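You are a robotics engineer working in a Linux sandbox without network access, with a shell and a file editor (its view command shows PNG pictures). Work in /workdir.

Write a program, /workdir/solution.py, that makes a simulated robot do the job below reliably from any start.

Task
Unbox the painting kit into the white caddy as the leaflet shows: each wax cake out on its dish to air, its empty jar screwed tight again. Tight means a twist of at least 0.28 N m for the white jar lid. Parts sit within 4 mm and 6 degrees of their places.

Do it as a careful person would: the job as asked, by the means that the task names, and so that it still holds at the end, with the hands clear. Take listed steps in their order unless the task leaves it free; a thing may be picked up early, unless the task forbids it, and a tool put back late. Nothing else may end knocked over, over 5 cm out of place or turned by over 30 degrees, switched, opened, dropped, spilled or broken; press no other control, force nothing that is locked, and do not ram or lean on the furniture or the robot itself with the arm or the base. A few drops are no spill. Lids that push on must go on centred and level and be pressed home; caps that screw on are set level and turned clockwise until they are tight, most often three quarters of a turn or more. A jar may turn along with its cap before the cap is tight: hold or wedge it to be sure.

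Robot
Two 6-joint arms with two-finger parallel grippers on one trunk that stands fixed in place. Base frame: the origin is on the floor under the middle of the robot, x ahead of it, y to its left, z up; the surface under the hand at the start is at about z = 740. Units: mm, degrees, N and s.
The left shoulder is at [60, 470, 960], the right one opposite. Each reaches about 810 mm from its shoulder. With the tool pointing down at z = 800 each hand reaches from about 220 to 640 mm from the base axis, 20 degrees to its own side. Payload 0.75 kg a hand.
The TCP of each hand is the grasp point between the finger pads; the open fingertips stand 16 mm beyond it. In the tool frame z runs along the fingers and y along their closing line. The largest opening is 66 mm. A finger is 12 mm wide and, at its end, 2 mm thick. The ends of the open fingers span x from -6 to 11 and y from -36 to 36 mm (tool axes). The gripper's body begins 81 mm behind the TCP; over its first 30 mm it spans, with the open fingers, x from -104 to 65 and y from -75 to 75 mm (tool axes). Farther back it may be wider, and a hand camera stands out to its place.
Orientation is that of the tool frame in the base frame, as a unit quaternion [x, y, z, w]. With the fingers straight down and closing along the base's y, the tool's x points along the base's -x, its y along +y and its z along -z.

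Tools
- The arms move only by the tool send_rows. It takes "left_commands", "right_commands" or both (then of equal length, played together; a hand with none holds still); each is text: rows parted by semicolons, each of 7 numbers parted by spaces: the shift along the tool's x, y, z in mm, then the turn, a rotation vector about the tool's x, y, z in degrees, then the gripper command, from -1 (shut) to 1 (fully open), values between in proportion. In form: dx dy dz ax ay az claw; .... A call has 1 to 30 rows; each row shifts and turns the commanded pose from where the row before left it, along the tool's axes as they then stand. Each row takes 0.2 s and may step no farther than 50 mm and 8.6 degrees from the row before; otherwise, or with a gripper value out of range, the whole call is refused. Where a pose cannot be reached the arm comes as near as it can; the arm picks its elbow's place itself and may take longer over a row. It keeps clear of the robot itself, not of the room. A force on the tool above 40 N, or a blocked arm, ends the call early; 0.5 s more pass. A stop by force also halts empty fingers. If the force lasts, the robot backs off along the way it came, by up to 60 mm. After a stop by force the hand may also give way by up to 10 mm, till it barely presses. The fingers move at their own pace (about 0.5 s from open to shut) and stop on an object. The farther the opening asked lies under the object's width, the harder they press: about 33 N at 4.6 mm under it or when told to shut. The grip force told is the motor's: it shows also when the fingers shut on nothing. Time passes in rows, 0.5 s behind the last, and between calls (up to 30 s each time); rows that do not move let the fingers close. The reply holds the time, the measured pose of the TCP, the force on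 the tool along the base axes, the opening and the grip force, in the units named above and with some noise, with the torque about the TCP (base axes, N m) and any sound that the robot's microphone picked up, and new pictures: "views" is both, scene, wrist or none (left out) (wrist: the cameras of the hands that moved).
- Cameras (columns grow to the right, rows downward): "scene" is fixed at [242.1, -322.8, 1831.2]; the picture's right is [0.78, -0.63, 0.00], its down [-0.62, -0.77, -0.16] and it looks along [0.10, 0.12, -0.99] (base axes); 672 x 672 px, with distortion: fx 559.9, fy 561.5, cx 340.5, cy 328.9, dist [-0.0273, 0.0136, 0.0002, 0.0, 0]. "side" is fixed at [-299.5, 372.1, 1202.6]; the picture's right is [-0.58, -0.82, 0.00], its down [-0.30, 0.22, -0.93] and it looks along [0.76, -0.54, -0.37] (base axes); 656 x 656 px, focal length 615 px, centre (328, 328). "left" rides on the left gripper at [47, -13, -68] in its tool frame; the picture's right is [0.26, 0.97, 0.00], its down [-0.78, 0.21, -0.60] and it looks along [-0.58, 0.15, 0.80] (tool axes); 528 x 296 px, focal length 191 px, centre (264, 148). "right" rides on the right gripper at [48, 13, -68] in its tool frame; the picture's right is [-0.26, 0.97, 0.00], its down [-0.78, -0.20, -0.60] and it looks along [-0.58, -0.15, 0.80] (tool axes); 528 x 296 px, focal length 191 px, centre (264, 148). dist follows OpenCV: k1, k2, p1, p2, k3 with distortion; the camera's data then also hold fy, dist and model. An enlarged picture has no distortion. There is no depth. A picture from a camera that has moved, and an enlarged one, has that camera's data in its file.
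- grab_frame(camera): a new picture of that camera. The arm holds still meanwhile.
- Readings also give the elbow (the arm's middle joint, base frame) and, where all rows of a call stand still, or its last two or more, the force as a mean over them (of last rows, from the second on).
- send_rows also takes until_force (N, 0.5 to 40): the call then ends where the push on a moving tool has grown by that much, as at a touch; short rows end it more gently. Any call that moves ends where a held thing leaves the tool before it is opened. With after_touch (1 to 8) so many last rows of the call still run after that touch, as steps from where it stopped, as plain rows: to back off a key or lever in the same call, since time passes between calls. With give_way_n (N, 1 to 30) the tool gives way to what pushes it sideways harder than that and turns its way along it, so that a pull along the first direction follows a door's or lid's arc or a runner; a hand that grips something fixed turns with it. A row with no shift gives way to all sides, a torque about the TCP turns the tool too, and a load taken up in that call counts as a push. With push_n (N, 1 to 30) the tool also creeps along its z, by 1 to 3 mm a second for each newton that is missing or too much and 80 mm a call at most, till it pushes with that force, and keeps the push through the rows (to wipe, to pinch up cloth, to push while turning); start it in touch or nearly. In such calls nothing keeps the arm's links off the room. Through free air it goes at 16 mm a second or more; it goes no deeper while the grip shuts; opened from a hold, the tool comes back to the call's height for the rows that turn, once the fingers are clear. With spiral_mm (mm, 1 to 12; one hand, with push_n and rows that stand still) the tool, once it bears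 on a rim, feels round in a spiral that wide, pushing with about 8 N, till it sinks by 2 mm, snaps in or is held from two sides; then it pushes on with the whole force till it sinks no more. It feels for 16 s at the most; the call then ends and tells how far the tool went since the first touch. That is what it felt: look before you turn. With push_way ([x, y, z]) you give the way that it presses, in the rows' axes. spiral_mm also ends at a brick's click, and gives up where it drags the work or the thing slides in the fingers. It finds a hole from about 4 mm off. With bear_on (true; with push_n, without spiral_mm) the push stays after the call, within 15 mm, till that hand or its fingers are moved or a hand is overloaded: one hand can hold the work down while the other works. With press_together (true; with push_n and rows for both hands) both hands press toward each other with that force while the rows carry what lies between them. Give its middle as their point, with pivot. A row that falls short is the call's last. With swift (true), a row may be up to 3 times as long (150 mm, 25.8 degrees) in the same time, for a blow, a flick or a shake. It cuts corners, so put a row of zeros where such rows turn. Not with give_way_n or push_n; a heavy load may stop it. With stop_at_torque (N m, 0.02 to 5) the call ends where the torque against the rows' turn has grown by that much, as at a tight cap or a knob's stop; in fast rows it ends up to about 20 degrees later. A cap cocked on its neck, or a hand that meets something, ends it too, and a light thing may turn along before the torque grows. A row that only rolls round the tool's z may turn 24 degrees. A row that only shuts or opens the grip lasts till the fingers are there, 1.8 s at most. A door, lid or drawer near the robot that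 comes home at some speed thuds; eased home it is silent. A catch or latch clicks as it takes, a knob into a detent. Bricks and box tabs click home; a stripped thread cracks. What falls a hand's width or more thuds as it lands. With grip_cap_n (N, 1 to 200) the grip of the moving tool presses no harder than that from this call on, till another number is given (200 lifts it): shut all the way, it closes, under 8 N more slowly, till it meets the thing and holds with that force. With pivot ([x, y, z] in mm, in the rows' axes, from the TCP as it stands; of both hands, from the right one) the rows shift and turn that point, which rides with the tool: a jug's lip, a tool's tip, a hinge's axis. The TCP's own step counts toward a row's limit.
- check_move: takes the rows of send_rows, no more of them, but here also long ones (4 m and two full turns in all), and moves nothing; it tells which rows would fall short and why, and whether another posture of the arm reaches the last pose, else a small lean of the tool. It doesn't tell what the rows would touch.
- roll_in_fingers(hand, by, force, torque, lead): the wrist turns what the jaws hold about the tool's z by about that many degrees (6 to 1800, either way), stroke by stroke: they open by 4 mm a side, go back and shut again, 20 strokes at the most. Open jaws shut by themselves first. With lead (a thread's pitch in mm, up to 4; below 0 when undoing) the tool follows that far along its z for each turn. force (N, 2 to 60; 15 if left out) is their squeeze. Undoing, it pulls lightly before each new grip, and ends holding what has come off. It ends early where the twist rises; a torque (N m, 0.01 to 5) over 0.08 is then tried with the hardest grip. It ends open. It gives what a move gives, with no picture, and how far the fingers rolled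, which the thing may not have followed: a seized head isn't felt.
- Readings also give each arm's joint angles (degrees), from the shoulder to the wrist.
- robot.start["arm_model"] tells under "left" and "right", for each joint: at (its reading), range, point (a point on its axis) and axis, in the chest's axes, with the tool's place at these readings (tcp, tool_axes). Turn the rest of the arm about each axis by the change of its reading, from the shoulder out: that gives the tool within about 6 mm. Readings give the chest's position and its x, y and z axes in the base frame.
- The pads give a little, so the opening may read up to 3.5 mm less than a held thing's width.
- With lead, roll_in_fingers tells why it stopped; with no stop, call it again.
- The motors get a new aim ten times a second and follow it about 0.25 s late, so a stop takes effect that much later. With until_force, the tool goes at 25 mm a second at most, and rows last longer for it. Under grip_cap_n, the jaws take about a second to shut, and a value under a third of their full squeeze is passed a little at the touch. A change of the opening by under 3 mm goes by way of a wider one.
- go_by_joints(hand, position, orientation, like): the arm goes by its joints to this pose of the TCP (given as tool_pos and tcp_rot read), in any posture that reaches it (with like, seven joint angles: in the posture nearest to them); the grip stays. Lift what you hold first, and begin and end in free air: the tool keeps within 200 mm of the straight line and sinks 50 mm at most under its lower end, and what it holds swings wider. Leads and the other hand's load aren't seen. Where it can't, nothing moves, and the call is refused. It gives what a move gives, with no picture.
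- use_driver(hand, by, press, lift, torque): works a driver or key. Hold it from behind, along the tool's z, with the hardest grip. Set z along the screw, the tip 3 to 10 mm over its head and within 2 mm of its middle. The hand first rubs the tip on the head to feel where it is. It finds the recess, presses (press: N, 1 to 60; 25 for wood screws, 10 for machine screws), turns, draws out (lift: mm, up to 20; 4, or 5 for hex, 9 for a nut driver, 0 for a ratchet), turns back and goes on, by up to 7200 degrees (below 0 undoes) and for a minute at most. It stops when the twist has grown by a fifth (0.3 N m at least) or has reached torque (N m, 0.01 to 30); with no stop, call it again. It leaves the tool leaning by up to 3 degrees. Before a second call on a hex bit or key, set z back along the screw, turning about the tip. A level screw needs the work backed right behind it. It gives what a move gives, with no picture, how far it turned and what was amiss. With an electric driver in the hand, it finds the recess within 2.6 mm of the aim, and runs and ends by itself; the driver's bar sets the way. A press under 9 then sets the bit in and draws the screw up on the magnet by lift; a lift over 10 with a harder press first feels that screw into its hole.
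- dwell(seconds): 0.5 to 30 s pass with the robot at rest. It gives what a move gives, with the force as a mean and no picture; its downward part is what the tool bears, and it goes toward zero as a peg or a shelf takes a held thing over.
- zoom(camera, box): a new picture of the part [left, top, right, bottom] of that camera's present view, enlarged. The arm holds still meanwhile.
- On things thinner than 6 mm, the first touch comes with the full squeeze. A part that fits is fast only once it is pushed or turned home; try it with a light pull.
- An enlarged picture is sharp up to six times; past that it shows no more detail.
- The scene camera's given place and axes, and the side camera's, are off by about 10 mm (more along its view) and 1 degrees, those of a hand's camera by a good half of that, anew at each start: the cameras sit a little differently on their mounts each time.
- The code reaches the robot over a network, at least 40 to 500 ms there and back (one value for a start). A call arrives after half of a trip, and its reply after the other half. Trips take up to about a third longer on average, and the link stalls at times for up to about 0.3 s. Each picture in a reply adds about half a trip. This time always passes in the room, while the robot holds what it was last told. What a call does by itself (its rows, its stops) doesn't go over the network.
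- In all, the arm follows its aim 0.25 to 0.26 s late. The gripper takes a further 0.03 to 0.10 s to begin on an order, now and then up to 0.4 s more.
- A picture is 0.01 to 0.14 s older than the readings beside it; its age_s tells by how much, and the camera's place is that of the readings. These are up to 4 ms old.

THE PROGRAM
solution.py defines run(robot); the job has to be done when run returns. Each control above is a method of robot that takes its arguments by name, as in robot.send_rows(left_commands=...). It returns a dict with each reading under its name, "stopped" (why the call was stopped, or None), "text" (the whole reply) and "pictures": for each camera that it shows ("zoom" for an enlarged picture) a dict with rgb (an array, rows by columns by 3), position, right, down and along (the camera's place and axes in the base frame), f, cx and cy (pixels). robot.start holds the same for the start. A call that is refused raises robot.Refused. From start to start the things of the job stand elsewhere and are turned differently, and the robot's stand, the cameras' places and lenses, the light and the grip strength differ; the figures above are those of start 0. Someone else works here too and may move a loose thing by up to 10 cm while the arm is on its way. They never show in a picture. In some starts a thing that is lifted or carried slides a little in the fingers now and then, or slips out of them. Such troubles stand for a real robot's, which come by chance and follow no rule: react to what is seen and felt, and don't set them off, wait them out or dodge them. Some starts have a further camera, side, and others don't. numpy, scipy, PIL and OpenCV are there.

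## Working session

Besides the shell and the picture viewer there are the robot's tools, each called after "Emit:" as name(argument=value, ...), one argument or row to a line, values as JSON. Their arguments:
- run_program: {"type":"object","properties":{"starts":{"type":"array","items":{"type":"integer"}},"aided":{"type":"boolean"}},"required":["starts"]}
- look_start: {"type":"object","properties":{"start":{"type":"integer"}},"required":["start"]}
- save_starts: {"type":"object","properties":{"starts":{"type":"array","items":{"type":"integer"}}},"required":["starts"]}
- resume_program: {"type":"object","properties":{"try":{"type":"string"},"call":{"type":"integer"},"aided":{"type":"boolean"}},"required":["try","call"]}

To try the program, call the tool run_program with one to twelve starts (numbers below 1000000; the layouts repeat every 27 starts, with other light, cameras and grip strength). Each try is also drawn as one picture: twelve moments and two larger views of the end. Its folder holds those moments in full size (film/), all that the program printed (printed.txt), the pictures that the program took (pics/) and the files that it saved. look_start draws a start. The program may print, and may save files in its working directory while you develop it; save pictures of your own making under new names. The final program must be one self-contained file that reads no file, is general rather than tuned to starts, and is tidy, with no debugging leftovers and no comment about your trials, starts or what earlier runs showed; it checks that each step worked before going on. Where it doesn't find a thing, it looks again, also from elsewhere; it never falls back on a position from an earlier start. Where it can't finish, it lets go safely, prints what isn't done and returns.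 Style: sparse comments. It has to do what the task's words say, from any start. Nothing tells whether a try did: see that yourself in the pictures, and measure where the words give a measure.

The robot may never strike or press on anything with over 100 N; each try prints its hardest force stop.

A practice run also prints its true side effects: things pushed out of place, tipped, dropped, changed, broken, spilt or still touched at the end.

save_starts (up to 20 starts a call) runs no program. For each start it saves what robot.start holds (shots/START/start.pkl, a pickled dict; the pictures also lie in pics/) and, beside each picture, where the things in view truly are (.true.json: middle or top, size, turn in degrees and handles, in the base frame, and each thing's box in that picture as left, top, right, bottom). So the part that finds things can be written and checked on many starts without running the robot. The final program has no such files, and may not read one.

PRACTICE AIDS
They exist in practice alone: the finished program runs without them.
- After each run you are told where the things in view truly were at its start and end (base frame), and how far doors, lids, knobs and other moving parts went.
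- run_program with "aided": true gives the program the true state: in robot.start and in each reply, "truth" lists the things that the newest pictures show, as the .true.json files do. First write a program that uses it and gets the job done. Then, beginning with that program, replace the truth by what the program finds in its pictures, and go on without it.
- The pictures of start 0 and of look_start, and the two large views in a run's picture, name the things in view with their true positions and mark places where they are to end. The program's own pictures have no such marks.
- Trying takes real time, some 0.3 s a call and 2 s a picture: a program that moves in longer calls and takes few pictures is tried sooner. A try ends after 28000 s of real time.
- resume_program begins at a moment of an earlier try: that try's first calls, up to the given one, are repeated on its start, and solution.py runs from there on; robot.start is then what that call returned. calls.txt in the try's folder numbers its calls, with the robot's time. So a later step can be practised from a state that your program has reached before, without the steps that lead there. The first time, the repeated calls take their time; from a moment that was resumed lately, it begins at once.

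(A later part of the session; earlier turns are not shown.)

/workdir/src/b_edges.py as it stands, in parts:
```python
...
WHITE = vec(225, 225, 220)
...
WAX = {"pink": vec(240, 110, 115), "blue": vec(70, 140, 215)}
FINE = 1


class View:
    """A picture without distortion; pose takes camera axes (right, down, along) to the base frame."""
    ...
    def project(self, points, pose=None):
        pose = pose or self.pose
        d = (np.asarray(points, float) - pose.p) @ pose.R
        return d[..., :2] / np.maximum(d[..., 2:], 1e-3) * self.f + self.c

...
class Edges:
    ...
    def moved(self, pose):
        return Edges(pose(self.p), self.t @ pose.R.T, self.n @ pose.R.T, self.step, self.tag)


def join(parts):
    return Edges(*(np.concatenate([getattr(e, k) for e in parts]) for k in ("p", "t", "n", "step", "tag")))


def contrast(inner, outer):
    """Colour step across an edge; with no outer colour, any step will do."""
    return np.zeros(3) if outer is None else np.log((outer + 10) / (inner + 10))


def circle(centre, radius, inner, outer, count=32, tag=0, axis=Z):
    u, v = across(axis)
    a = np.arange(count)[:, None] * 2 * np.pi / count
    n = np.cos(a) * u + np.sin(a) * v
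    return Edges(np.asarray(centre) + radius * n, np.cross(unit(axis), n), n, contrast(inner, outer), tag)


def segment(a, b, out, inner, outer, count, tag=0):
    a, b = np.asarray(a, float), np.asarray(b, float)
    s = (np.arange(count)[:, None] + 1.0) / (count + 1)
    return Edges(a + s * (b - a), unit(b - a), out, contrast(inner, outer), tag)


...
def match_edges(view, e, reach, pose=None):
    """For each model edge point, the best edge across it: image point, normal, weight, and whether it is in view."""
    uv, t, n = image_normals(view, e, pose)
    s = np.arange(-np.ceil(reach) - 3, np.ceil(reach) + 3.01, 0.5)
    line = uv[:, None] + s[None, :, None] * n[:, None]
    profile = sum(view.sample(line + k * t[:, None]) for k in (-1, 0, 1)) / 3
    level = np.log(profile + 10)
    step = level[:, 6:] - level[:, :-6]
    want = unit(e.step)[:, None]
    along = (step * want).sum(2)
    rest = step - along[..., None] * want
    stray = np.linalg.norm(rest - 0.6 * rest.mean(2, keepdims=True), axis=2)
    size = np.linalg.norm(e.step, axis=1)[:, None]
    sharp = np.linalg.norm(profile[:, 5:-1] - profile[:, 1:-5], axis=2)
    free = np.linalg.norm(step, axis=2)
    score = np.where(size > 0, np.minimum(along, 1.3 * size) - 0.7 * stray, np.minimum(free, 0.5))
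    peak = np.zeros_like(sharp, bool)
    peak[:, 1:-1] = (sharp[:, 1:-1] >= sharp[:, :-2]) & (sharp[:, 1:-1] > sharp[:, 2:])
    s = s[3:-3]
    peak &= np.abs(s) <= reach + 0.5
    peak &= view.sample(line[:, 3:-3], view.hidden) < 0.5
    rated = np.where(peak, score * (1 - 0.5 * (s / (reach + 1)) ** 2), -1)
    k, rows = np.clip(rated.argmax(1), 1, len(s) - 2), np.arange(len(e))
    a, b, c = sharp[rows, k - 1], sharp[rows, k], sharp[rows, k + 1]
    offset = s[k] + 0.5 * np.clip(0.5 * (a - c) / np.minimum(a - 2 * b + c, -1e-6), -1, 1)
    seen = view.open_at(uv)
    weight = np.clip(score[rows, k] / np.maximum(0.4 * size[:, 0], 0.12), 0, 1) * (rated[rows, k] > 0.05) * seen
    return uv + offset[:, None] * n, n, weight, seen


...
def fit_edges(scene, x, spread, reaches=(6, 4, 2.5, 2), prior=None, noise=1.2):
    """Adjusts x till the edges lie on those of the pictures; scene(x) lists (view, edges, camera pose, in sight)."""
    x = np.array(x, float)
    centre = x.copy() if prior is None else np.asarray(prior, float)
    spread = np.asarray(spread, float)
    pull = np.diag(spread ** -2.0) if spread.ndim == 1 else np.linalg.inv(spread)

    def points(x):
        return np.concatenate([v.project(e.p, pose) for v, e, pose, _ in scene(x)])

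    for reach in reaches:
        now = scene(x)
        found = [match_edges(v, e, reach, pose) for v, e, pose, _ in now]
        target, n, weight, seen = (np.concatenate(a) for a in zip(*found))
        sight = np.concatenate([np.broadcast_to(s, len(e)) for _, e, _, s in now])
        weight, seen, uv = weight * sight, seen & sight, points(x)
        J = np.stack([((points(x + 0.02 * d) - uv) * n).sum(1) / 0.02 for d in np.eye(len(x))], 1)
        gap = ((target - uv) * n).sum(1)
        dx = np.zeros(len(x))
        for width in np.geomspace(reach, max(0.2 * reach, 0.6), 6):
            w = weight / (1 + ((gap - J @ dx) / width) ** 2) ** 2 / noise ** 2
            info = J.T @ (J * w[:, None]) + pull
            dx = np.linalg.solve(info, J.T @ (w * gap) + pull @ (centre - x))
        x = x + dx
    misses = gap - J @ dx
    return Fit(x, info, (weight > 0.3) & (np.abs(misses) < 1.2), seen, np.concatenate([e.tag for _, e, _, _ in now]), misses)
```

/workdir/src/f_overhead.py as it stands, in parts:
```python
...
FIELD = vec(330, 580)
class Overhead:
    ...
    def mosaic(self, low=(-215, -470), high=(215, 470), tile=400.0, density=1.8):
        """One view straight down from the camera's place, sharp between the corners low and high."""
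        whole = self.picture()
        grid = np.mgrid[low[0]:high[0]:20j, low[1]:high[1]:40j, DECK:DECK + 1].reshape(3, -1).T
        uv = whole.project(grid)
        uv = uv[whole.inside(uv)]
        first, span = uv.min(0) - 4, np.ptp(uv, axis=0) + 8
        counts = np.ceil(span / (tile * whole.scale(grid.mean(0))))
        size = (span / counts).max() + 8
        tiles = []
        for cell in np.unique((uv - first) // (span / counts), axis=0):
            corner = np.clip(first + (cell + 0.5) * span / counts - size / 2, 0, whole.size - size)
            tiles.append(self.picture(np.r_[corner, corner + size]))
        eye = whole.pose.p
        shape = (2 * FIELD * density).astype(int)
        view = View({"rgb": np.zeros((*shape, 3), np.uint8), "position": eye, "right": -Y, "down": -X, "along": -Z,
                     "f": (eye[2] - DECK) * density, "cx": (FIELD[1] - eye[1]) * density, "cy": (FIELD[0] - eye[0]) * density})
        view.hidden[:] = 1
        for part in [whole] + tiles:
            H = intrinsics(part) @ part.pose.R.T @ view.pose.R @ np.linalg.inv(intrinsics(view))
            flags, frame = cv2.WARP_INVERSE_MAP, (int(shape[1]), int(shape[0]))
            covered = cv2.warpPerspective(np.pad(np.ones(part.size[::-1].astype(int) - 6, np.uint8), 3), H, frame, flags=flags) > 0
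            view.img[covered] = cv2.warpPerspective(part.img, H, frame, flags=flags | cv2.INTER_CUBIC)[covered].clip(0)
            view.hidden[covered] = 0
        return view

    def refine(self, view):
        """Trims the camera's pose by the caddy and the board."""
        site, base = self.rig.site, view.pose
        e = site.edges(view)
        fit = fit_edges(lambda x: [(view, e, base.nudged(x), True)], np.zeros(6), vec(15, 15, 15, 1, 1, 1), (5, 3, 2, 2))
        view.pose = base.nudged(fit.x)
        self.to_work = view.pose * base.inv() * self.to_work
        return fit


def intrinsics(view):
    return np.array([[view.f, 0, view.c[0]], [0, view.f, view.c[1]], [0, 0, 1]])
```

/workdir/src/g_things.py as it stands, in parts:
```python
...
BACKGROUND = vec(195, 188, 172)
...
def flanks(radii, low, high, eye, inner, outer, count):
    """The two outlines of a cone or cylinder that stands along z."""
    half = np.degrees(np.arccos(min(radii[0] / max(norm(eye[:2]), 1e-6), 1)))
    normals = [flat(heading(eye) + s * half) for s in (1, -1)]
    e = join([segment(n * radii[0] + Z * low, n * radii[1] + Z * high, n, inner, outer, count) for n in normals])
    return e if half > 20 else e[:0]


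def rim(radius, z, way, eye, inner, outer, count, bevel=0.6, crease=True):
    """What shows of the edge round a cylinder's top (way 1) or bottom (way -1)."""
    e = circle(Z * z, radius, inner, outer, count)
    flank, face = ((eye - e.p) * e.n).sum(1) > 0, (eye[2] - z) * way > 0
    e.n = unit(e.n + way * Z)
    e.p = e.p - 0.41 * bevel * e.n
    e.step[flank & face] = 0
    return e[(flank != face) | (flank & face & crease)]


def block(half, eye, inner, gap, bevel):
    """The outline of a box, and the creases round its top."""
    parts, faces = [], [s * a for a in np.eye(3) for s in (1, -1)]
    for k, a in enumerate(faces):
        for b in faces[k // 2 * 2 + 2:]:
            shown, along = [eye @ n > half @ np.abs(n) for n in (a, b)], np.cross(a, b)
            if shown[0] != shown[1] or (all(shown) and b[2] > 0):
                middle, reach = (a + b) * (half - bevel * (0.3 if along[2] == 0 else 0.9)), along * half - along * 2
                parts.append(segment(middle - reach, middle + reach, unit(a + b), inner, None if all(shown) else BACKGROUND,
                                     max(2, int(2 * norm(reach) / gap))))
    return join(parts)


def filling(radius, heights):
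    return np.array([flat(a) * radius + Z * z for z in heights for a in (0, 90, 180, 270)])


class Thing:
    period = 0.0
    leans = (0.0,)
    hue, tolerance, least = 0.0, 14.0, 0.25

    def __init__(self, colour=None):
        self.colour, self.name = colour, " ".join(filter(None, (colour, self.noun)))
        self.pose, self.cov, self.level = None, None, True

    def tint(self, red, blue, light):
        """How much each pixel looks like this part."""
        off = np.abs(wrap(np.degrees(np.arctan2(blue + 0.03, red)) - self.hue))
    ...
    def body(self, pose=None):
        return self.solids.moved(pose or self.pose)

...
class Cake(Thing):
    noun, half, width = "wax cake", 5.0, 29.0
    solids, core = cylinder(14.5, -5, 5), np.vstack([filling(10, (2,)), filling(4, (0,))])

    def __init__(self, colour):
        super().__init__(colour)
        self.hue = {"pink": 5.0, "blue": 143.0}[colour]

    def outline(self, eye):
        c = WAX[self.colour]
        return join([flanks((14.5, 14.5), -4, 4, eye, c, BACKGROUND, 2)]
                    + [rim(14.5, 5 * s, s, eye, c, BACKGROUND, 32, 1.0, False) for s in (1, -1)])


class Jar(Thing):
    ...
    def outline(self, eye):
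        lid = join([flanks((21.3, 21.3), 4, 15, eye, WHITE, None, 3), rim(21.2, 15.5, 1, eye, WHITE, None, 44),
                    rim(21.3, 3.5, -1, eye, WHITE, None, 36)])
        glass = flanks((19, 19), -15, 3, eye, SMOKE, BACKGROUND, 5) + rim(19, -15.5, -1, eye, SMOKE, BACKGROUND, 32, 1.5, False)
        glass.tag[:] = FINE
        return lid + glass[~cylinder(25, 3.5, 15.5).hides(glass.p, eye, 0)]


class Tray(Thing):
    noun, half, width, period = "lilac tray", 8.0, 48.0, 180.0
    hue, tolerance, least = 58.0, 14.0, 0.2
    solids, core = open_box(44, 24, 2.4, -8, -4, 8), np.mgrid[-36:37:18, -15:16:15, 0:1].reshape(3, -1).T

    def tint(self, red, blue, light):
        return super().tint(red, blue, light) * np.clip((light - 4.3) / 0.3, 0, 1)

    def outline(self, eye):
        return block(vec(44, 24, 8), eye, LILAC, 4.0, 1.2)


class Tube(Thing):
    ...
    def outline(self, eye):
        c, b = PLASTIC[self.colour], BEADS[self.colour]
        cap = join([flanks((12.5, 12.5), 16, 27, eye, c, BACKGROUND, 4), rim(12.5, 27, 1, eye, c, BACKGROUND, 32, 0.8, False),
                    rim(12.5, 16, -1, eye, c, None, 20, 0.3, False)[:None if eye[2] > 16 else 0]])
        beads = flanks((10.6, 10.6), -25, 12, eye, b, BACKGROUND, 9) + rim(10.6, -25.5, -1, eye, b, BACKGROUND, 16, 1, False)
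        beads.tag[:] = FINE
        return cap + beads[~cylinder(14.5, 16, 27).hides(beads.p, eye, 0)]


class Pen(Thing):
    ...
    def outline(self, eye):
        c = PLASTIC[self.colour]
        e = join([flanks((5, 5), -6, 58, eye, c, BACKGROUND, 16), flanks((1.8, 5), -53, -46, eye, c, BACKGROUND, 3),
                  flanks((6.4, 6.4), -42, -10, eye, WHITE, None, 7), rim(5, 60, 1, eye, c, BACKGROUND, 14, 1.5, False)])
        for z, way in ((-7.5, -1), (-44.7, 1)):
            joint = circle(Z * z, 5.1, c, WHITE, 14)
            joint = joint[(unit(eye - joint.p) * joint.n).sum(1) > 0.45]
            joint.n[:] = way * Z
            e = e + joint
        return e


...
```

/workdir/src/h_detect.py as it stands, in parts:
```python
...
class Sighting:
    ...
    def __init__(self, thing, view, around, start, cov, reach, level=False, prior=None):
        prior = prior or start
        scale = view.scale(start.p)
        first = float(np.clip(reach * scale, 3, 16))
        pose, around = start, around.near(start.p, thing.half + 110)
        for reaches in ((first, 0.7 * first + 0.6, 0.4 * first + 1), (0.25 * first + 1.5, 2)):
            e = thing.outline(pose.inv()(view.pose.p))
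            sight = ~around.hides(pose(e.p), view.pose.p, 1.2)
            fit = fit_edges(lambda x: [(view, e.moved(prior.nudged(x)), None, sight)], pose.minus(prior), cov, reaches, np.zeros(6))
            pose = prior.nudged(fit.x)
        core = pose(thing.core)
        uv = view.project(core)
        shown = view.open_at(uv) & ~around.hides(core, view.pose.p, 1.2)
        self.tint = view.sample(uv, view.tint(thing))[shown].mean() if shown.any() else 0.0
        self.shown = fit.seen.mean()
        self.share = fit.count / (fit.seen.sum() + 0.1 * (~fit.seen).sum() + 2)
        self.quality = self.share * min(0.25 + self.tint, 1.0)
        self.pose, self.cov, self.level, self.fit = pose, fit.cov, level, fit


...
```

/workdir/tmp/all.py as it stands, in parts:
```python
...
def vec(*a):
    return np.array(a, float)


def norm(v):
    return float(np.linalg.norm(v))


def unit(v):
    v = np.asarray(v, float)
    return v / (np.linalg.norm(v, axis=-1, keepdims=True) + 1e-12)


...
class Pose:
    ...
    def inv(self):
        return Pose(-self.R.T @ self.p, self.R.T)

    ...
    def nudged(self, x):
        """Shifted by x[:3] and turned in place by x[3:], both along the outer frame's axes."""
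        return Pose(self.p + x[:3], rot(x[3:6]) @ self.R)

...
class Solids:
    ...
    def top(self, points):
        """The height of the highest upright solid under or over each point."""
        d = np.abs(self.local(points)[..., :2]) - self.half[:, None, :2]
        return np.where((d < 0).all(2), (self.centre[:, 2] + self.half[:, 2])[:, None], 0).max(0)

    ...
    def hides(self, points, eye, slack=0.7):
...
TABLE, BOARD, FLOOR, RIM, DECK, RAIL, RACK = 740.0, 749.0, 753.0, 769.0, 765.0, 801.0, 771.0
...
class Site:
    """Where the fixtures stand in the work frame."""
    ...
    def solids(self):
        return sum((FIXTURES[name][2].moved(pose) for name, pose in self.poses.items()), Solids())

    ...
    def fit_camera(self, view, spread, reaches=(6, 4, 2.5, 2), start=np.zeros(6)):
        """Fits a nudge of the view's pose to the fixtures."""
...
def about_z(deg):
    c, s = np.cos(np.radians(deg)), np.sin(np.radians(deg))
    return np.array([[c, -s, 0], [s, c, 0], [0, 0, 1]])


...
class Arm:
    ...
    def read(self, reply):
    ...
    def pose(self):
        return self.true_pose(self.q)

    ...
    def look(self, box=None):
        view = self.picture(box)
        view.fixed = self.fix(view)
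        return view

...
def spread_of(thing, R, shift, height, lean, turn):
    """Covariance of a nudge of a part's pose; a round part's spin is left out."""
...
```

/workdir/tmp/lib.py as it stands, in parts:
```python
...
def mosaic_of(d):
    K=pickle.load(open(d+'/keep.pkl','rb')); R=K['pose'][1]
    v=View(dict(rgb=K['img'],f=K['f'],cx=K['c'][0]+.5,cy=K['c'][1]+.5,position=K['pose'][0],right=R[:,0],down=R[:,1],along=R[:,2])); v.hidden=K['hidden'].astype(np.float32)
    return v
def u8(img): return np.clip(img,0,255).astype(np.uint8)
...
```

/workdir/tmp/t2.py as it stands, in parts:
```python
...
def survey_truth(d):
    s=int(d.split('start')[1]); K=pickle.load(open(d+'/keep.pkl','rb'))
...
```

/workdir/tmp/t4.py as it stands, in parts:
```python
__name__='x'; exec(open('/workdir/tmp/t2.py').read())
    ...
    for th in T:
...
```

View /workdir/tmp/m.png

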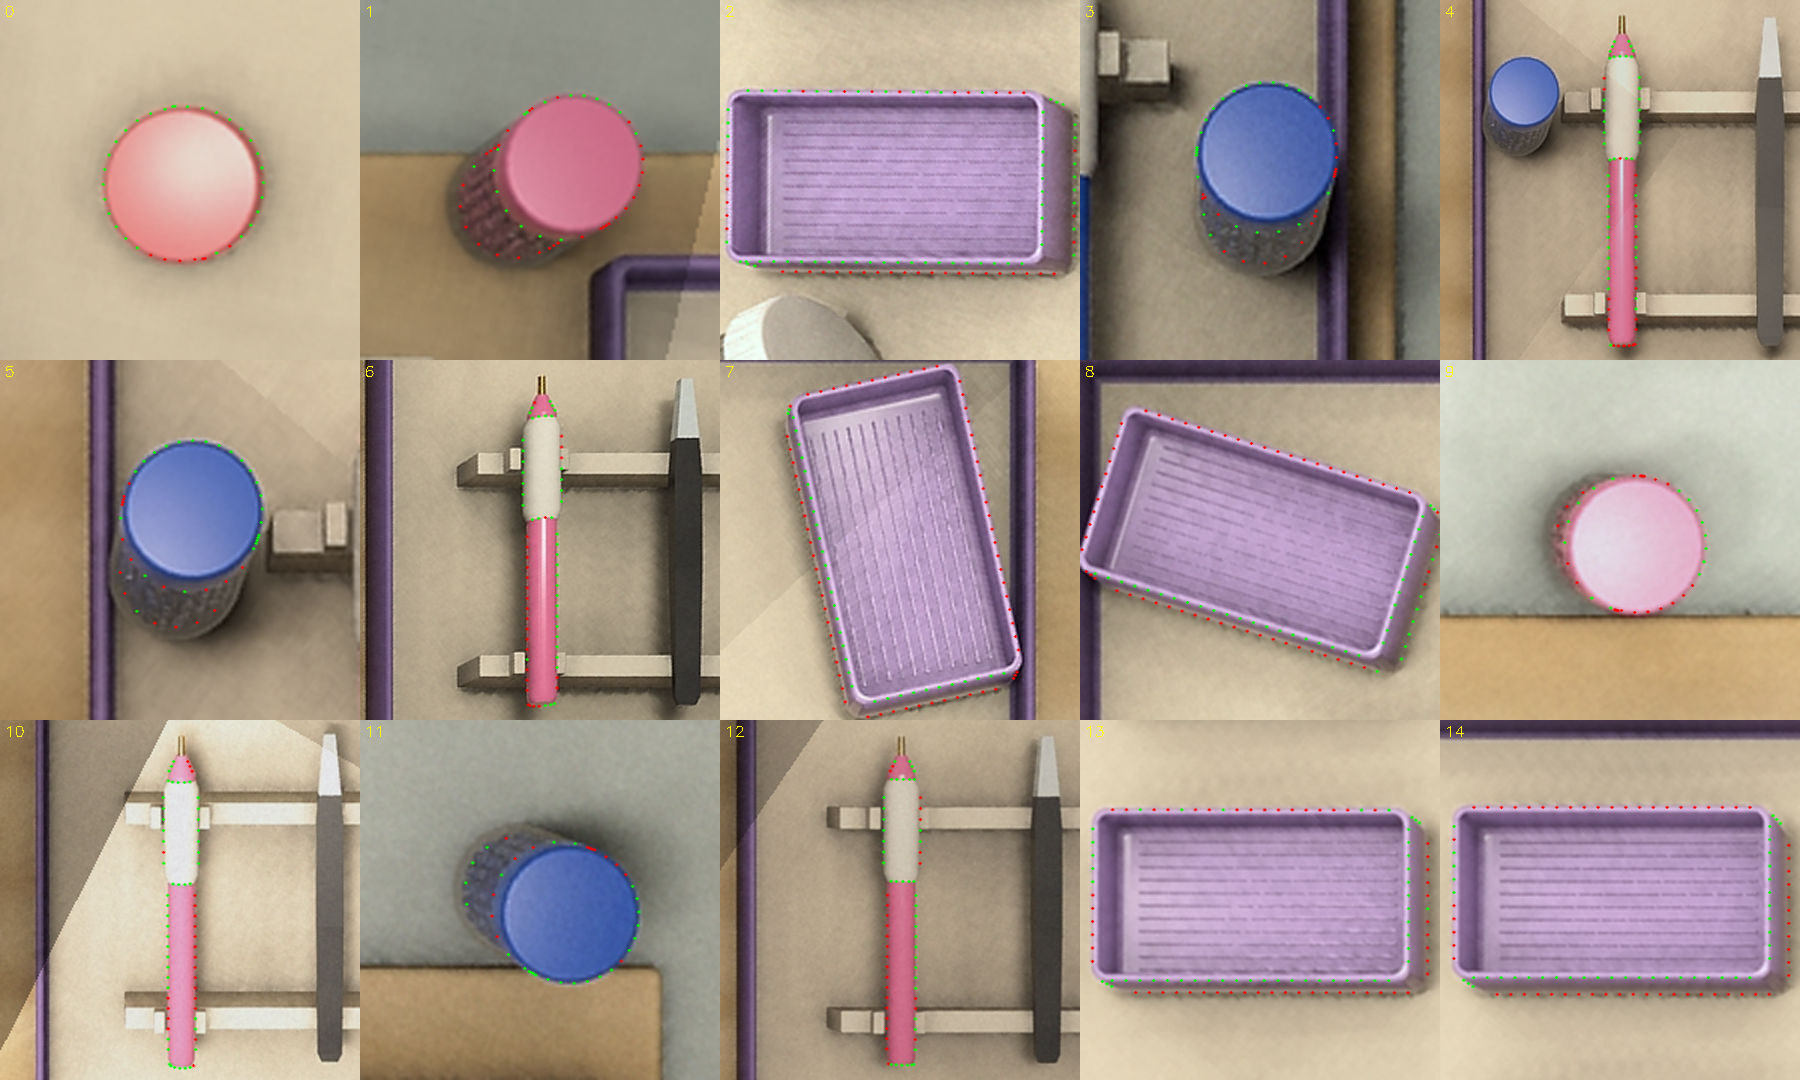

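```bash
cd /workdir && python3 - <<'E'
p='/workdir/src/b_edges.py'; s=open(p).read()
s=s.replace('FINE = 1\n','HUE = "hue"\nFINE, ROUGH = 1, 2\n')
s=s.replace('''    """Colour step across an edge; with no outer colour, any step will do."""
    return np.zeros(3) if outer is None else np.log((outer + 10) / (inner + 10))
''','''    """Colour step across an edge. With no outer colour any step will do; with HUE, light and shade don't count."""
    if outer is HUE:
        step = contrast(inner, vec(195, 188, 172))
        return step - step.mean()
    return np.zeros(3) if outer is None else np.log((outer + 10) / (inner + 10))
''')
s=s.replace('''    stray = np.linalg.norm(rest - 0.6 * rest.mean(2, keepdims=True), axis=2)
    size = np.linalg.norm(e.step, axis=1)[:, None]
    sharp = np.linalg.norm(profile[:, 5:-1] - profile[:, 1:-5], axis=2)
''','''    size = np.linalg.norm(e.step, axis=1)[:, None]
    by_hue = (np.abs(e.step.sum(1, keepdims=True)) < 1e-6) & (size > 0)
    stray = np.linalg.norm(rest - np.where(by_hue, 1.0, 0.6)[..., None] * rest.mean(2, keepdims=True), axis=2)
    rise = profile[:, 5:-1] - profile[:, 1:-5]
    sharp = np.where(by_hue, (rise * want).sum(2), np.linalg.norm(rise, axis=2))
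''')
s=s.replace('''(weight > 0.3) & (np.abs(misses) < 1.2), seen, np.concatenate([e.tag for _, e, _, _ in now]), misses)''','''(weight > 0.3) & (np.abs(misses) < 1.2 * slack), seen, tags, misses)''')
s=s.replace('''        weight, seen, uv = weight''','''        tags = np.concatenate([e.tag for _, e, _, _ in now])
        slack = np.where(tags == ROUGH, 1.8, 1.0)
        weight, seen, uv = weight''')
s=s.replace('''w = weight / (1 + ((gap - J @ dx) / width) ** 2) ** 2 / noise ** 2''','''w = weight / (1 + ((gap - J @ dx) / (width * slack)) ** 2) ** 2 / (noise * slack) ** 2''')
open(p,'w').write(s)
p='/workdir/src/g_things.py'; s=open(p).read()
s=s.replace('c, BACKGROUND','c, HUE').replace('None if all(shown) else BACKGROUND','None if all(shown) else HUE').replace('.tag[:] = FINE','.tag[:] = ROUGH')
open(p,'w').write(s)
p='/workdir/src/f_overhead.py'; s=open(p).read()
a=s.index('        eye = whole.pose.p\n'); b=s.index('    def refine')
s=s[:a]+'''        return stitch(whole, tiles, density)

'''+s[b:]
s+='''

def stitch(whole, tiles, density):
    """Blends enlarged parts into the whole view, turned straight down."""
    eye, (rows, columns) = whole.pose.p, (2 * FIELD * density).astype(int).tolist()
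    view = View({"rgb": np.zeros((rows, columns, 3), np.uint8), "position": eye, "right": -Y, "down": -X, "along": -Z,
                 "f": (eye[2] - DECK) * density, "cx": (FIELD[1] - eye[1]) * density, "cy": (FIELD[0] - eye[0]) * density})

    def warp(img, part, onto, flags=cv2.INTER_LINEAR):
        H = intrinsics(part) @ part.pose.R.T @ onto.pose.R @ np.linalg.inv(intrinsics(onto))
        return cv2.warpPerspective(img, H, onto.size.astype(int).tolist(), flags=cv2.WARP_INVERSE_MAP | flags)

    total = np.full((rows, columns), 1e-9, np.float32)
    for part in [whole] + tiles:
        inner = np.pad(np.ones(part.size[::-1].astype(int) - 6, np.uint8), 3)
        weight = cv2.distanceTransform(inner, cv2.DIST_C, 3) ** 3 * np.float32(1e-8 if part is whole else 1)
        exposure = cv2.blur(warp(whole.img, whole, part) + 5, (151, 151)) / cv2.blur(part.img + 5, (151, 151))
        weight = warp(weight, part, view)
        view.img += warp(part.img * exposure, part, view, cv2.INTER_CUBIC).clip(0) * weight[..., None]
        total += weight
    view.img /= total[..., None]
    view.hidden = (total < 1e-7).astype(np.float32)
    return view
'''
open(p,'w').write(s)
E
cat > tmp/restitch.py <<'E'
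exec(open('/workdir/tmp/lib.py').read())
for d in sys.argv[1:]:
    K=pickle.load(open(d+'/keep.pkl','rb')); L=pickle.load(open(d+'/log.pkl','rb')); W=Pose(*K['to_work'])
    pics=[]
    for l in L:
        if l['k'].get('camera')=='scene':
            if l['c']=='grab_frame':
                if len(pics)>1: break
                pics=[]
            v=View(list(l['r']['pictures'].values())[0],K['gain']); v.pose=W*v.told; pics.append(v)
    v=stitch(pics[0],pics[1:],1.8); f=Site().fit_camera(v,vec(5,5,5,.3,.3,.3),(3,2,2)); v.pose=v.pose.nudged(f.x)
    K.update(img=u8(v.img),hidden=v.hidden>0,f=v.f,c=v.c,pose=(v.pose.p,v.pose.R)); pickle.dump(K,open(d+'/keep.pkl','wb')); print(d,len(pics),f.x,f.share)
E
python3 tmp/restitch.py runs/01[12]* | tail -3
cat > tmp/t5.py <<'E'
__name__='x'; exec(open('/workdir/tmp/t2.py').read())
import collections; Q=collections.defaultdict(list)
for d in sorted(glob.glob('runs/012*')):
    v=mosaic_of(d); T=survey_truth(d); S=Site().solids()
    for th in T:
        if th.t['tilt'] not in (0,) and th.half<50: continue
        e=th.outline(th.pose.inv()(v.pose.p)); P=th.pose; A=sum((o.body() for o in T if o is not th),S); sight=~A.hides(P(e.p),v.pose.p,1.2)
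        f=fit_edges(lambda x:[(v,e.moved(P.nudged(x)),None,sight)],np.zeros(6),spread_of(th,P.R,.4,.1,.1,.5),(3,2.5,2.5))
        t,n,w,seen=match_edges(v,e.moved(P.nudged(f.x)),3); m=((t-v.project(P.nudged(f.x)(e.p)))*n).sum(1)/1.8
        for k in np.flatnonzero(sight):
            z=e.p[k,2]; end=abs(e.t[k,2])<0.5
            Q[(th.name if th.half>50 or 'tube' in th.name else th.noun,('rim',round(z)) if end else ('flank',int(z//20*20) if th.half>50 else int(e.tag[k])),'any' if not e.step[k].any() else 'typed')].append((m[k],w[k]))
for k,q in sorted(Q.items(),key=str):
    q=np.array(q); g=q[q[:,1]>0.3,0]
    if len(q)>15: print(*k,len(q),f'found {len(g)/len(q):.2f}',np.percentile(g,[20,50,80]))
E
python3 tmp/t5.py
```

```text
runs/012_start42 7 [ 0.91  0.22  0.12 -0.01  0.04 -0.01] 0.9473197781885397
runs/012_start43 7 [-0.1   0.02  0.1  -0.   -0.01  0.  ] 0.9279112754158965
runs/012_start45 9 [-0.05  0.01 -0.11 -0.   -0.    0.  ] 0.9353049907578558
blue pen ('flank', -20) any 48 found 1.00 [-0.83 -0.39 -0.03]
blue pen ('flank', -20) typed 24 found 1.00 [-0.56 -0.32 -0.14]
blue pen ('flank', -40) any 120 found 1.00 [-0.85 -0.35 -0.06]
blue pen ('flank', -60) typed 72 found 1.00 [-0.15 -0.01  0.12]
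blue pen ('flank', 0) typed 120 found 1.00 [-0.58 -0.34 -0.14]
blue pen ('flank', 20) typed 144 found 1.00 [-0.63 -0.33 -0.08]
blue pen ('flank', 40) typed 96 found 1.00 [-0.72 -0.27 -0.02]
blue pen ('rim', -45) typed 58 found 1.00 [0.24 0.31 0.42]
blue pen ('rim', -8) typed 58 found 0.93 [-0.42 -0.32 -0.24]
blue pen ('rim', 60) typed 84 found 0.98 [-1.17 -0.83 -0.24]
blue tube ('flank', 0) typed 64 found 1.00 [-0.24 -0.16 -0.09]
blue tube ('flank', 2) typed 36 found 0.86 [0.35 0.47 0.55]
blue tube ('rim', -25) typed 59 found 0.75 [0.02 0.32 0.49]
blue tube ('rim', 16) any 79 found 0.97 [-0.92 -0.43  0.01]
blue tube ('rim', 27) typed 131 found 1.00 [-0.09 -0.02  0.06]
jar ('flank', 0) any 84 found 1.00 [-0.19  0.05  0.15]
jar ('rim', -15) typed 56 found 0.84 [0.74 1.17 1.52]
jar ('rim', 15) any 616 found 1.00 [0.16 0.32 0.47]
jar ('rim', 4) any 235 found 1.00 [-0.48  0.07  0.42]
lilac tray ('flank', 0) typed 126 found 0.95 [-0.69 -0.12  0.16]
lilac tray ('rim', -8) typed 661 found 0.90 [-1.47 -0.75 -0.06]
lilac tray ('rim', 8) any 661 found 1.00 [0.1  0.21 0.32]
lilac tray ('rim', 8) typed 683 found 0.98 [0.08 0.18 0.29]
pink pen ('flank', -20) any 48 found 1.00 [-0.64 -0.32 -0.21]
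pink pen ('flank', -20) typed 24 found 1.00 [-0.41 -0.2  -0.06]
pink pen ('flank', -40) any 120 found 1.00 [-0.83 -0.31 -0.13]
pink pen ('flank', -60) typed 72 found 1.00 [-0.08  0.08  0.23]
pink pen ('flank', 0) typed 120 found 1.00 [-0.42 -0.22 -0.07]
pink pen ('flank', 20) typed 144 found 1.00 [-0.37 -0.17 -0.06]
pink pen ('flank', 40) typed 96 found 0.99 [-0.35 -0.16 -0.06]
pink pen ('rim', -45) typed 59 found 1.00 [0.37 0.47 0.5 ]
pink pen ('rim', -8) typed 58 found 0.91 [-0.39 -0.3  -0.23]
pink pen ('rim', 60) typed 84 found 1.00 [-0.89 -0.65 -0.13]
pink tube ('flank', 0) typed 96 found 0.84 [-0.28 -0.13 -0.01]
pink tube ('flank', 2) typed 87 found 0.83 [-0.55  0.34  0.54]
pink tube ('rim', -25) typed 79 found 0.70 [-0.18  0.4   1.05]
pink tube ('rim', 16) any 115 found 1.00 [-0.51 -0.21  0.16]
pink tube ('rim', 27) typed 199 found 0.84 [-0.07 -0.    0.11]
tweezers ('flank', -20) typed 120 found 0.95 [-0.08  0.    0.15]
tweezers ('flank', -40) typed 96 found 0.90 [-0.12 -0.02  0.05]
tweezers ('flank', -60) any 144 found 1.00 [-0.36 -0.04  0.07]
tweezers ('flank', 0) typed 96 found 0.96 [-0.03  0.07  0.17]
tweezers ('flank', 20) typed 120 found 0.95 [-0.    0.06  0.17]
tweezers ('flank', 40) typed 72 found 0.89 [-0.02  0.06  0.17]
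tweezers ('rim', -38) typed 48 found 1.00 [-0.07 -0.01  0.02]
tweezers ('rim', 60) typed 36 found 0.64 [-0.35 -0.03  0.08]
wax cake ('flank', 0) typed 86 found 0.99 [-0.2  -0.04  0.09]
wax cake ('rim', -5) typed 325 found 0.96 [-0.82 -0.23 -0.01]
wax cake ('rim', 5) typed 371 found 0.98 [-0.06  0.02  0.18]
```

```bash
cd /workdir && python3 - <<'E'
p='/workdir/src/g_things.py'; s=open(p).read()
a=s.index('def rim('); b=s.index('def filling')
s=s[:a]+'''def rounded(e, eye, radius):
    """Moves points from a square edge to where it shows once it is rounded; those without a step are creases."""
    graze = unit(np.cross(e.t, eye - e.p))
    graze *= np.sign((graze * e.n).sum(1, keepdims=True))
    e.p = e.p + radius * (np.where(e.tag[:, None] == CREASE, e.n, graze) - np.sqrt(2) * e.n)
    return e


def rim(radius, z, way, eye, inner, outer, count, bevel=0.4, crease=False):
    """What shows of the edge round a cylinder's top (way 1) or bottom (way -1)."""
    e = circle(Z * z, radius, inner, outer, count)
    flank, face = ((eye - e.p) * e.n).sum(1) > 0, (eye[2] - z) * way > 0
    e.n = unit(e.n + way * Z)
    e.step[flank & face], e.tag[flank & face] = 0, CREASE
    return rounded(e[(flank != face) | (flank & face & crease)], eye, bevel)


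def block(half, eye, inner, gap, top, others):
    """The outline of a box with rounded edges, and the creases round its top."""
    parts, faces = [], [s * a for a in np.eye(3) for s in (1, -1)]
    for k, a in enumerate(faces):
        for b in faces[k // 2 * 2 + 2:]:
            shown, along = [eye @ n > half @ np.abs(n) for n in (a, b)], np.cross(a, b)
            if shown[0] != shown[1] or (all(shown) and b[2] > 0):
                middle, reach = (a + b) * half, along * (half - 2)
                e = segment(middle - reach, middle + reach, unit(a + b), inner, None if all(shown) else HUE,
                            max(2, int(2 * norm(reach) / gap)), CREASE * all(shown))
                parts.append(rounded(e, eye, top if b[2] > 0 else others))
    return join(parts)


'''+s[b:]
s=s.replace('32, 1.0, False)','32, 1.0)').replace('rim(21.2, 15.5, 1, eye, WHITE, None, 44)','rim(21.5, 15.5, 1, eye, WHITE, None, 44, crease=True)').replace('rim(21.3, 3.5, -1, eye, WHITE, None, 36)','rim(21.3, 3.5, -1, eye, WHITE, None, 36, crease=True)')
s=s.replace('32, 1.5, False)','32)').replace('rim(19, -15.5','rim(19.3, -15.5').replace('LILAC, 4.0, 1.2)','LILAC, 4.0, 0.6, 3.0)').replace('32, 0.8, False)','32, 0.8)').replace('20, 0.3, False)','20)').replace('16, 1, False)','16)')
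s=s.replace('(10.6, 10.6)','(11, 11)').replace('rim(10.6','rim(11').replace('rim(12.5, 16,','rim(12.3, 16.4,').replace('flanks((12.5, 12.5)','flanks((12.4, 12.4)')
s=s.replace('flanks((5, 5)','flanks((4.8, 4.8)').replace('(6.4, 6.4)','(6.1, 6.1)').replace('rim(5, 60, 1, eye, c, HUE, 14, 1.5, False)','rim(4.7, 59.6, 1, eye, c, HUE, 14, 1.0)').replace('((-7.5, -1), (-44.7, 1))','((-7.2, -1), (-44.3, 1))')
open(p,'w').write(s)
p='/workdir/src/b_edges.py'; s=open(p).read()
s=s.replace('FINE, ROUGH = 1, 2','FINE, ROUGH, CREASE = 1, 2, 3')
open(p,'w').write(s)
E
python3 tmp/t5.py | grep -E "tray|jar|cake"; python3 tmp/t4.py tray,tube,pen,tweez,cake 0.75
```

```text
jar ('flank', 0) any 84 found 1.00 [-0.18  0.04  0.16]
jar ('rim', -15) typed 70 found 0.91 [0.25 0.58 1.05]
jar ('rim', 15) any 616 found 1.00 [-0.16 -0.08 -0.01]
jar ('rim', 4) any 235 found 1.00 [-0.69 -0.01  0.34]
lilac tray ('flank', 0) typed 126 found 0.95 [-0.88 -0.56 -0.3 ]
lilac tray ('rim', -5) typed 277 found 0.99 [-0.99 -0.41 -0.06]
lilac tray ('rim', -6) typed 362 found 0.88 [-1.68 -1.18 -0.49]
lilac tray ('rim', -7) typed 22 found 1.00 [-0.19  0.22  0.29]
lilac tray ('rim', 7) typed 182 found 1.00 [-0.1  -0.02  0.08]
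lilac tray ('rim', 8) any 661 found 1.00 [-0.05  0.    0.07]
lilac tray ('rim', 8) typed 501 found 0.97 [-0.09 -0.02  0.02]
wax cake ('flank', 0) typed 86 found 0.99 [-0.2  -0.04  0.08]
wax cake ('rim', -4) typed 318 found 0.95 [-1.12 -0.47 -0.21]
wax cake ('rim', 4) typed 359 found 0.98 [-0.12 -0.04  0.01]
jar share [0.84 0.89 0.91 0.92] tint [1. 1. 1. 1.]
pink wax cake share [0.61 0.75 0.84 0.88] tint [0.43 0.55 0.91 1.  ]
lilac tray share [0.59 0.69 0.75 0.88] tint [0.41 0.72 0.92 1.  ]
pink pen share [0.89 0.92 0.94 0.96] tint [0.93 0.96 0.98 1.  ]
pink tube share [0.35 0.67 0.78 0.84] tint [0.23 0.92 0.94 0.96]
blue wax cake share [0.   0.68 0.71 0.74] tint [0.   0.39 0.92 0.98]
blue pen share [0.85 0.87 0.94 0.94] tint [0.85 0.89 0.95 1.  ]
blue tube share [0.7  0.74 0.82 0.91] tint [0.2  0.66 0.72 0.77]
tweezers share [0.59 0.85 0.91 0.94] tint [1. 1. 1. 1.]
```

View /workdir/tmp/m.png

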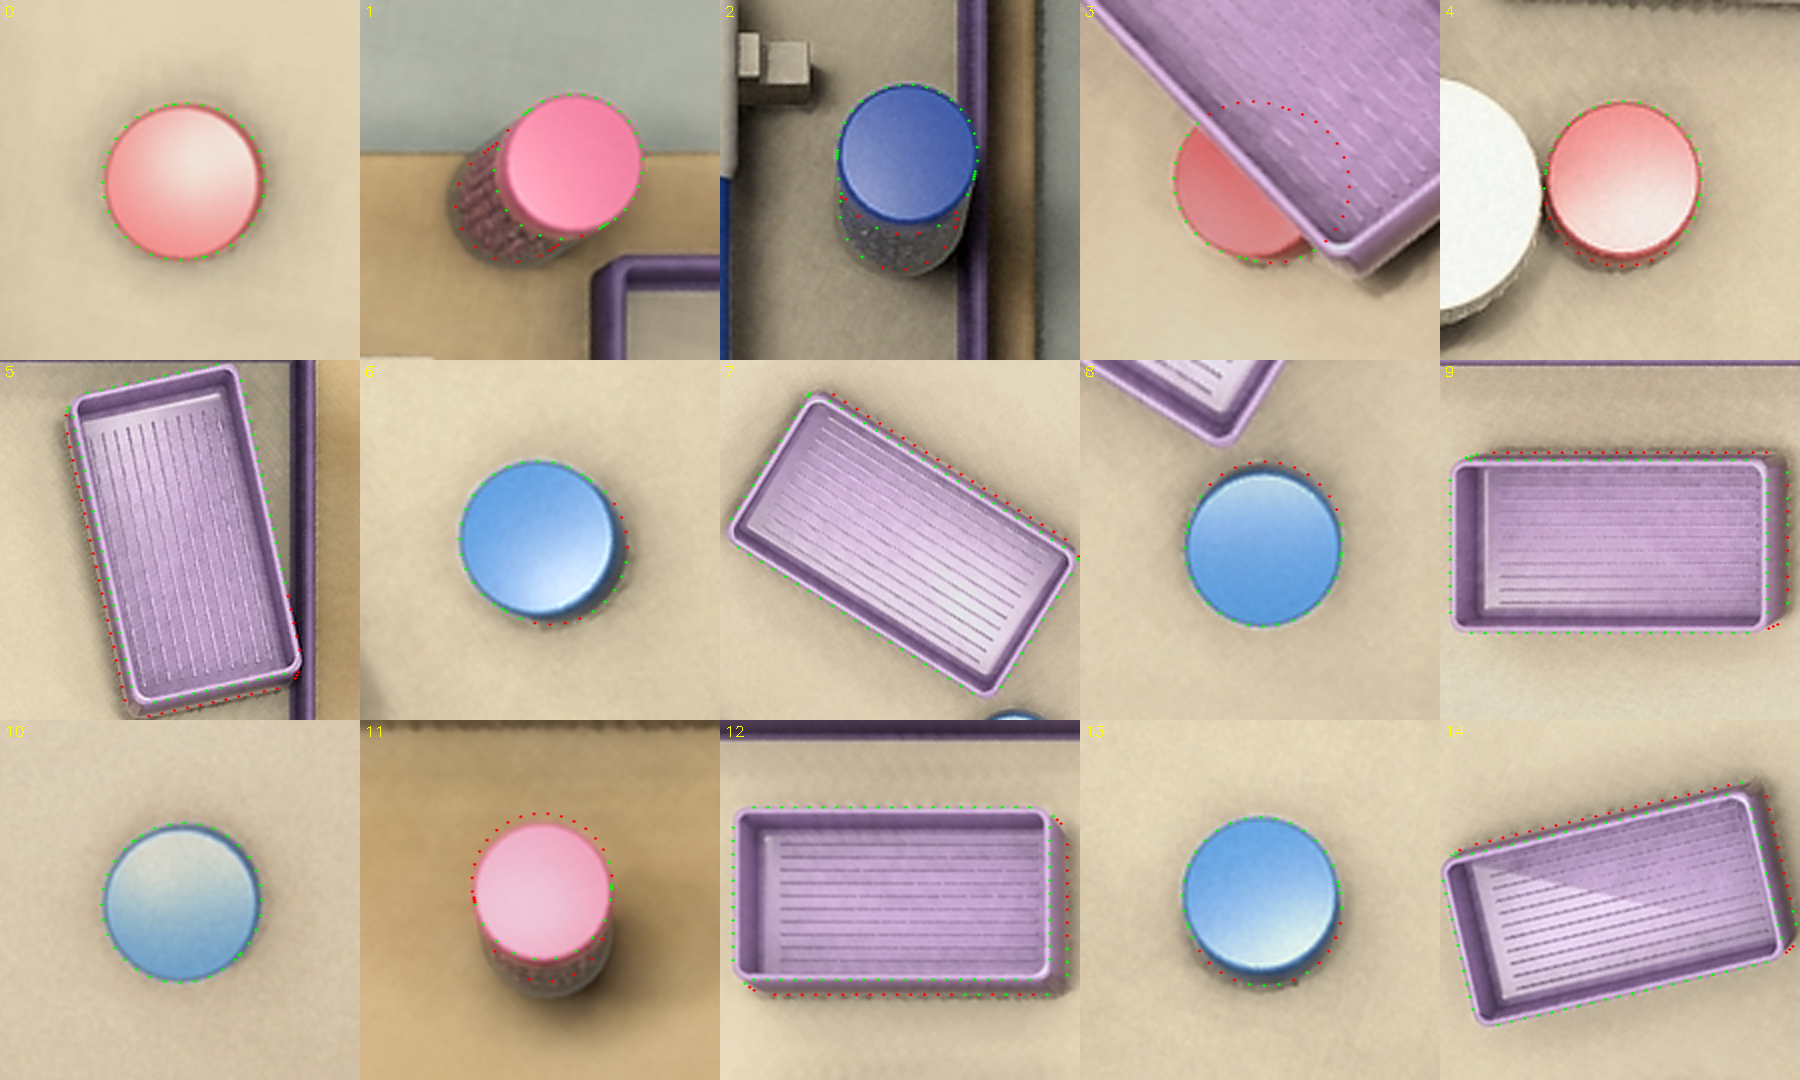

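```bash
cd /workdir && python3 - <<'E'
p='/workdir/src/g_things.py'; s=open(p).read()
s=s.replace('''                e = segment(middle - reach, middle + reach, unit(a + b), inner, None if all(shown) else HUE,
                            max(2, int(2 * norm(reach) / gap)), CREASE * all(shown))
                parts.append(rounded(e, eye, top if b[2] > 0 else others))''','''                look = (inner, None, CREASE) if all(shown) else (inner, HUE, 0) if b[2] > 0 else (0.6 * inner, BACKGROUND, ROUGH)
                e = segment(middle - reach, middle + reach, unit(a + b), *look[:2], max(2, int(2 * norm(reach) / gap)), look[2])
                parts.append(rounded(e, eye, top if b[2] > 0 else others))''')
s=s.replace('4.0, 0.6, 3.0','4.0, 0.6, 2.0')
s=s.replace('''        return join([flanks((14.5, 14.5), -4, 4, eye, c, HUE, 2)]
                    + [rim(14.5, 5 * s, s, eye, c, HUE, 32, 1.0) for s in (1, -1)])''','''        up = np.sign(eye[2])
        return join([flanks((14.5, 14.5), -4, 4, eye, c, HUE, 2), rim(14.5, 5 * up, up, eye, c, HUE, 36, 1.0, True),
                     rough(rim(14.4, -5 * up, -up, eye, 0.6 * c, BACKGROUND, 28, 1.0))])''')
s=s.replace('''        glass.tag[:] = ROUGH
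        return lid + glass[''','''        return lid + rough(glass)[''').replace('''        beads.tag[:] = ROUGH
        return cap + beads[''','''        return cap + rough(beads)[''')
s=s.replace('def filling','''def rough(e):
    e.tag[:] = ROUGH
    return e


def filling''')
s=s.replace('rim(12.5, 27, 1, eye, c, HUE, 32, 0.8)','rim(12.5, 27, 1, eye, c, HUE, 32, 0.8, True)')
s=s.replace('0.0, 14.0, 0.25','0.0, 14.0, 0.17').replace('58.0, 14.0, 0.2','58.0, 14.0, 0.15').replace('filling(10, (2,)), filling(4, (0,))','filling(12, (2,)), filling(9, (0,)) @ about_z(45)')
open(p,'w').write(s)
p='/workdir/src/b_edges.py'; s=open(p).read()
s=s.replace('np.minimum(along, 1.3 * size) - 0.7 * stray','np.minimum(along, 1.3 * size) - np.where(by_hue, 0.25, 0.7) * stray')
open(p,'w').write(s)
p='/workdir/src/h_detect.py'; s=open(p).read()
s=s.replace('min(0.25 + self.tint, 1.0)','min(0.2 + 1.3 * self.tint, 1.0)')
open(p,'w').write(s)
E
python3 tmp/t5.py | grep -E "tray|cake|tube"; python3 tmp/t4.py tray,tube,pen,tweez,cake 0.75;  python3 tmp/t3.py runs/012_start3{0,1}
```

```text
blue tube ('flank', 0) typed 64 found 1.00 [-0.13 -0.04  0.02]
blue tube ('flank', 2) typed 41 found 0.85 [-0.06  0.05  0.15]
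blue tube ('rim', -25) typed 60 found 0.77 [-0.58 -0.31 -0.13]
blue tube ('rim', 17) any 79 found 0.99 [-0.68 -0.05  0.38]
blue tube ('rim', 26) typed 120 found 1.00 [-0.24 -0.19 -0.12]
blue tube ('rim', 27) any 125 found 1.00 [-0.54 -0.33  0.29]
lilac tray ('flank', 2) typed 126 found 0.68 [-1.18 -0.77  0.93]
lilac tray ('rim', -6) typed 425 found 0.84 [-0.93 -0.54  1.51]
lilac tray ('rim', -7) typed 236 found 0.95 [-0.55  0.95  1.4 ]
lilac tray ('rim', 7) typed 182 found 1.00 [-0.04  0.02  0.11]
lilac tray ('rim', 8) any 661 found 1.00 [-0.06 -0.    0.05]
lilac tray ('rim', 8) typed 501 found 0.97 [-0.09 -0.03  0.03]
pink tube ('flank', 0) typed 96 found 0.92 [-0.2  -0.02  0.2 ]
pink tube ('flank', 2) typed 89 found 0.84 [-0.54  0.01  0.19]
pink tube ('rim', -25) typed 83 found 0.84 [-0.52  0.05  1.65]
pink tube ('rim', 17) any 115 found 1.00 [-0.19  0.03  0.32]
pink tube ('rim', 26) typed 161 found 0.96 [-0.12 -0.07 -0.  ]
pink tube ('rim', 27) any 185 found 1.00 [-0.25 -0.08  0.02]
pink tube ('rim', 27) typed 38 found 0.89 [-0.09 -0.07 -0.05]
wax cake ('flank', 0) typed 86 found 0.99 [-0.19 -0.03  0.09]
wax cake ('rim', -4) typed 275 found 0.94 [-0.2   0.01  0.13]
wax cake ('rim', 4) typed 405 found 0.99 [-0.16 -0.08 -0.  ]
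wax cake ('rim', 5) any 383 found 0.99 [-0.38 -0.23 -0.01]
jar share [0.84 0.89 0.91 0.92] tint [1. 1. 1. 1.]
pink wax cake share [0.52 0.86 0.93 0.95] tint [0.6  0.73 0.88 1.  ]
lilac tray share [0.62 0.74 0.86 0.89] tint [0.66 0.9  0.98 1.  ]
pink pen share [0.89 0.92 0.94 0.96] tint [0.94 0.99 1.   1.  ]
pink tube share [0.71 0.77 0.84 0.85] tint [0.4  0.93 0.95 1.  ]
blue wax cake share [0.   0.89 0.94 0.95] tint [0.   0.67 0.94 0.97]
blue pen share [0.85 0.87 0.94 0.94] tint [0.88 0.9  0.96 1.  ]
blue tube share [0.75 0.8  0.88 0.89] tint [0.2  0.67 0.73 0.77]
tweezers share [0.59 0.85 0.91 0.94] tint [1. 1. 1. 1.]
runs/012_start30
   lilac tray 1.4s [0.92L ] [0.89L ] [0.42L [ 80 262 761]]
   pink wax cake 0.3s [0.88L ] [0.64 [ 150 -378  750]]
   blue wax cake 0.2s [0.96L ]
   pink tube 0.8s [0.94L ] [0.42L [ 152 -377  767]]
   blue tube 0.8s [0.94 d[ 4.9 -0.3  3.1] tilt 12/0] [0.34L [-110  207  779]]
   pink pen 0.6s [0.97L ] [0.53L [ -91 -225  759]]
   blue pen 0.4s [0.97L ] [0.70 [ -92 -337  762]]
   tweezers 3.1s [0.61 d[ -2.8 -60.4  -7.3] tilt 97/90] [0.60L [ -45 -233  773]]
   jar 11.8s [0.94L ] [0.86L ] [0.60L [-100 -309  773]]
runs/012_start31
   lilac tray 1.4s [0.87L ] [0.82 d[-1.4 -2.1  0.2] tilt 17/17] [0.40L [-103  318  761]]
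   pink wax cake 0.4s [0.75 d[ 1.2  2.2 -3.9] tilt 5/0] [0.44L [  57 -277  758]]
   blue wax cake 0.2s [0.95L ]
   pink tube 0.8s [0.81L ] [0.31L [ -71 -231  765]]
   blue tube 0.7s [0.54 d[-91.5 411.3   9.3] tilt 14/0] [0.28L [ -71 -340  765]]
   pink pen 0.7s [0.94L ] [0.46L [ -88 -227  777]]
   blue pen 0.5s [0.96L ] [0.70 [ -93 -339  765]]
   tweezers 2.5s [0.63L d[-10.9  -0.2  -0.5] tilt 90/90] [0.49L [ -22 -271  773]]
   jar 11.9s [0.90L ] [0.61 d[ 129.7 -275.2   14.5] tilt 85/0] [0.59L [ -64 -273  773]]
```

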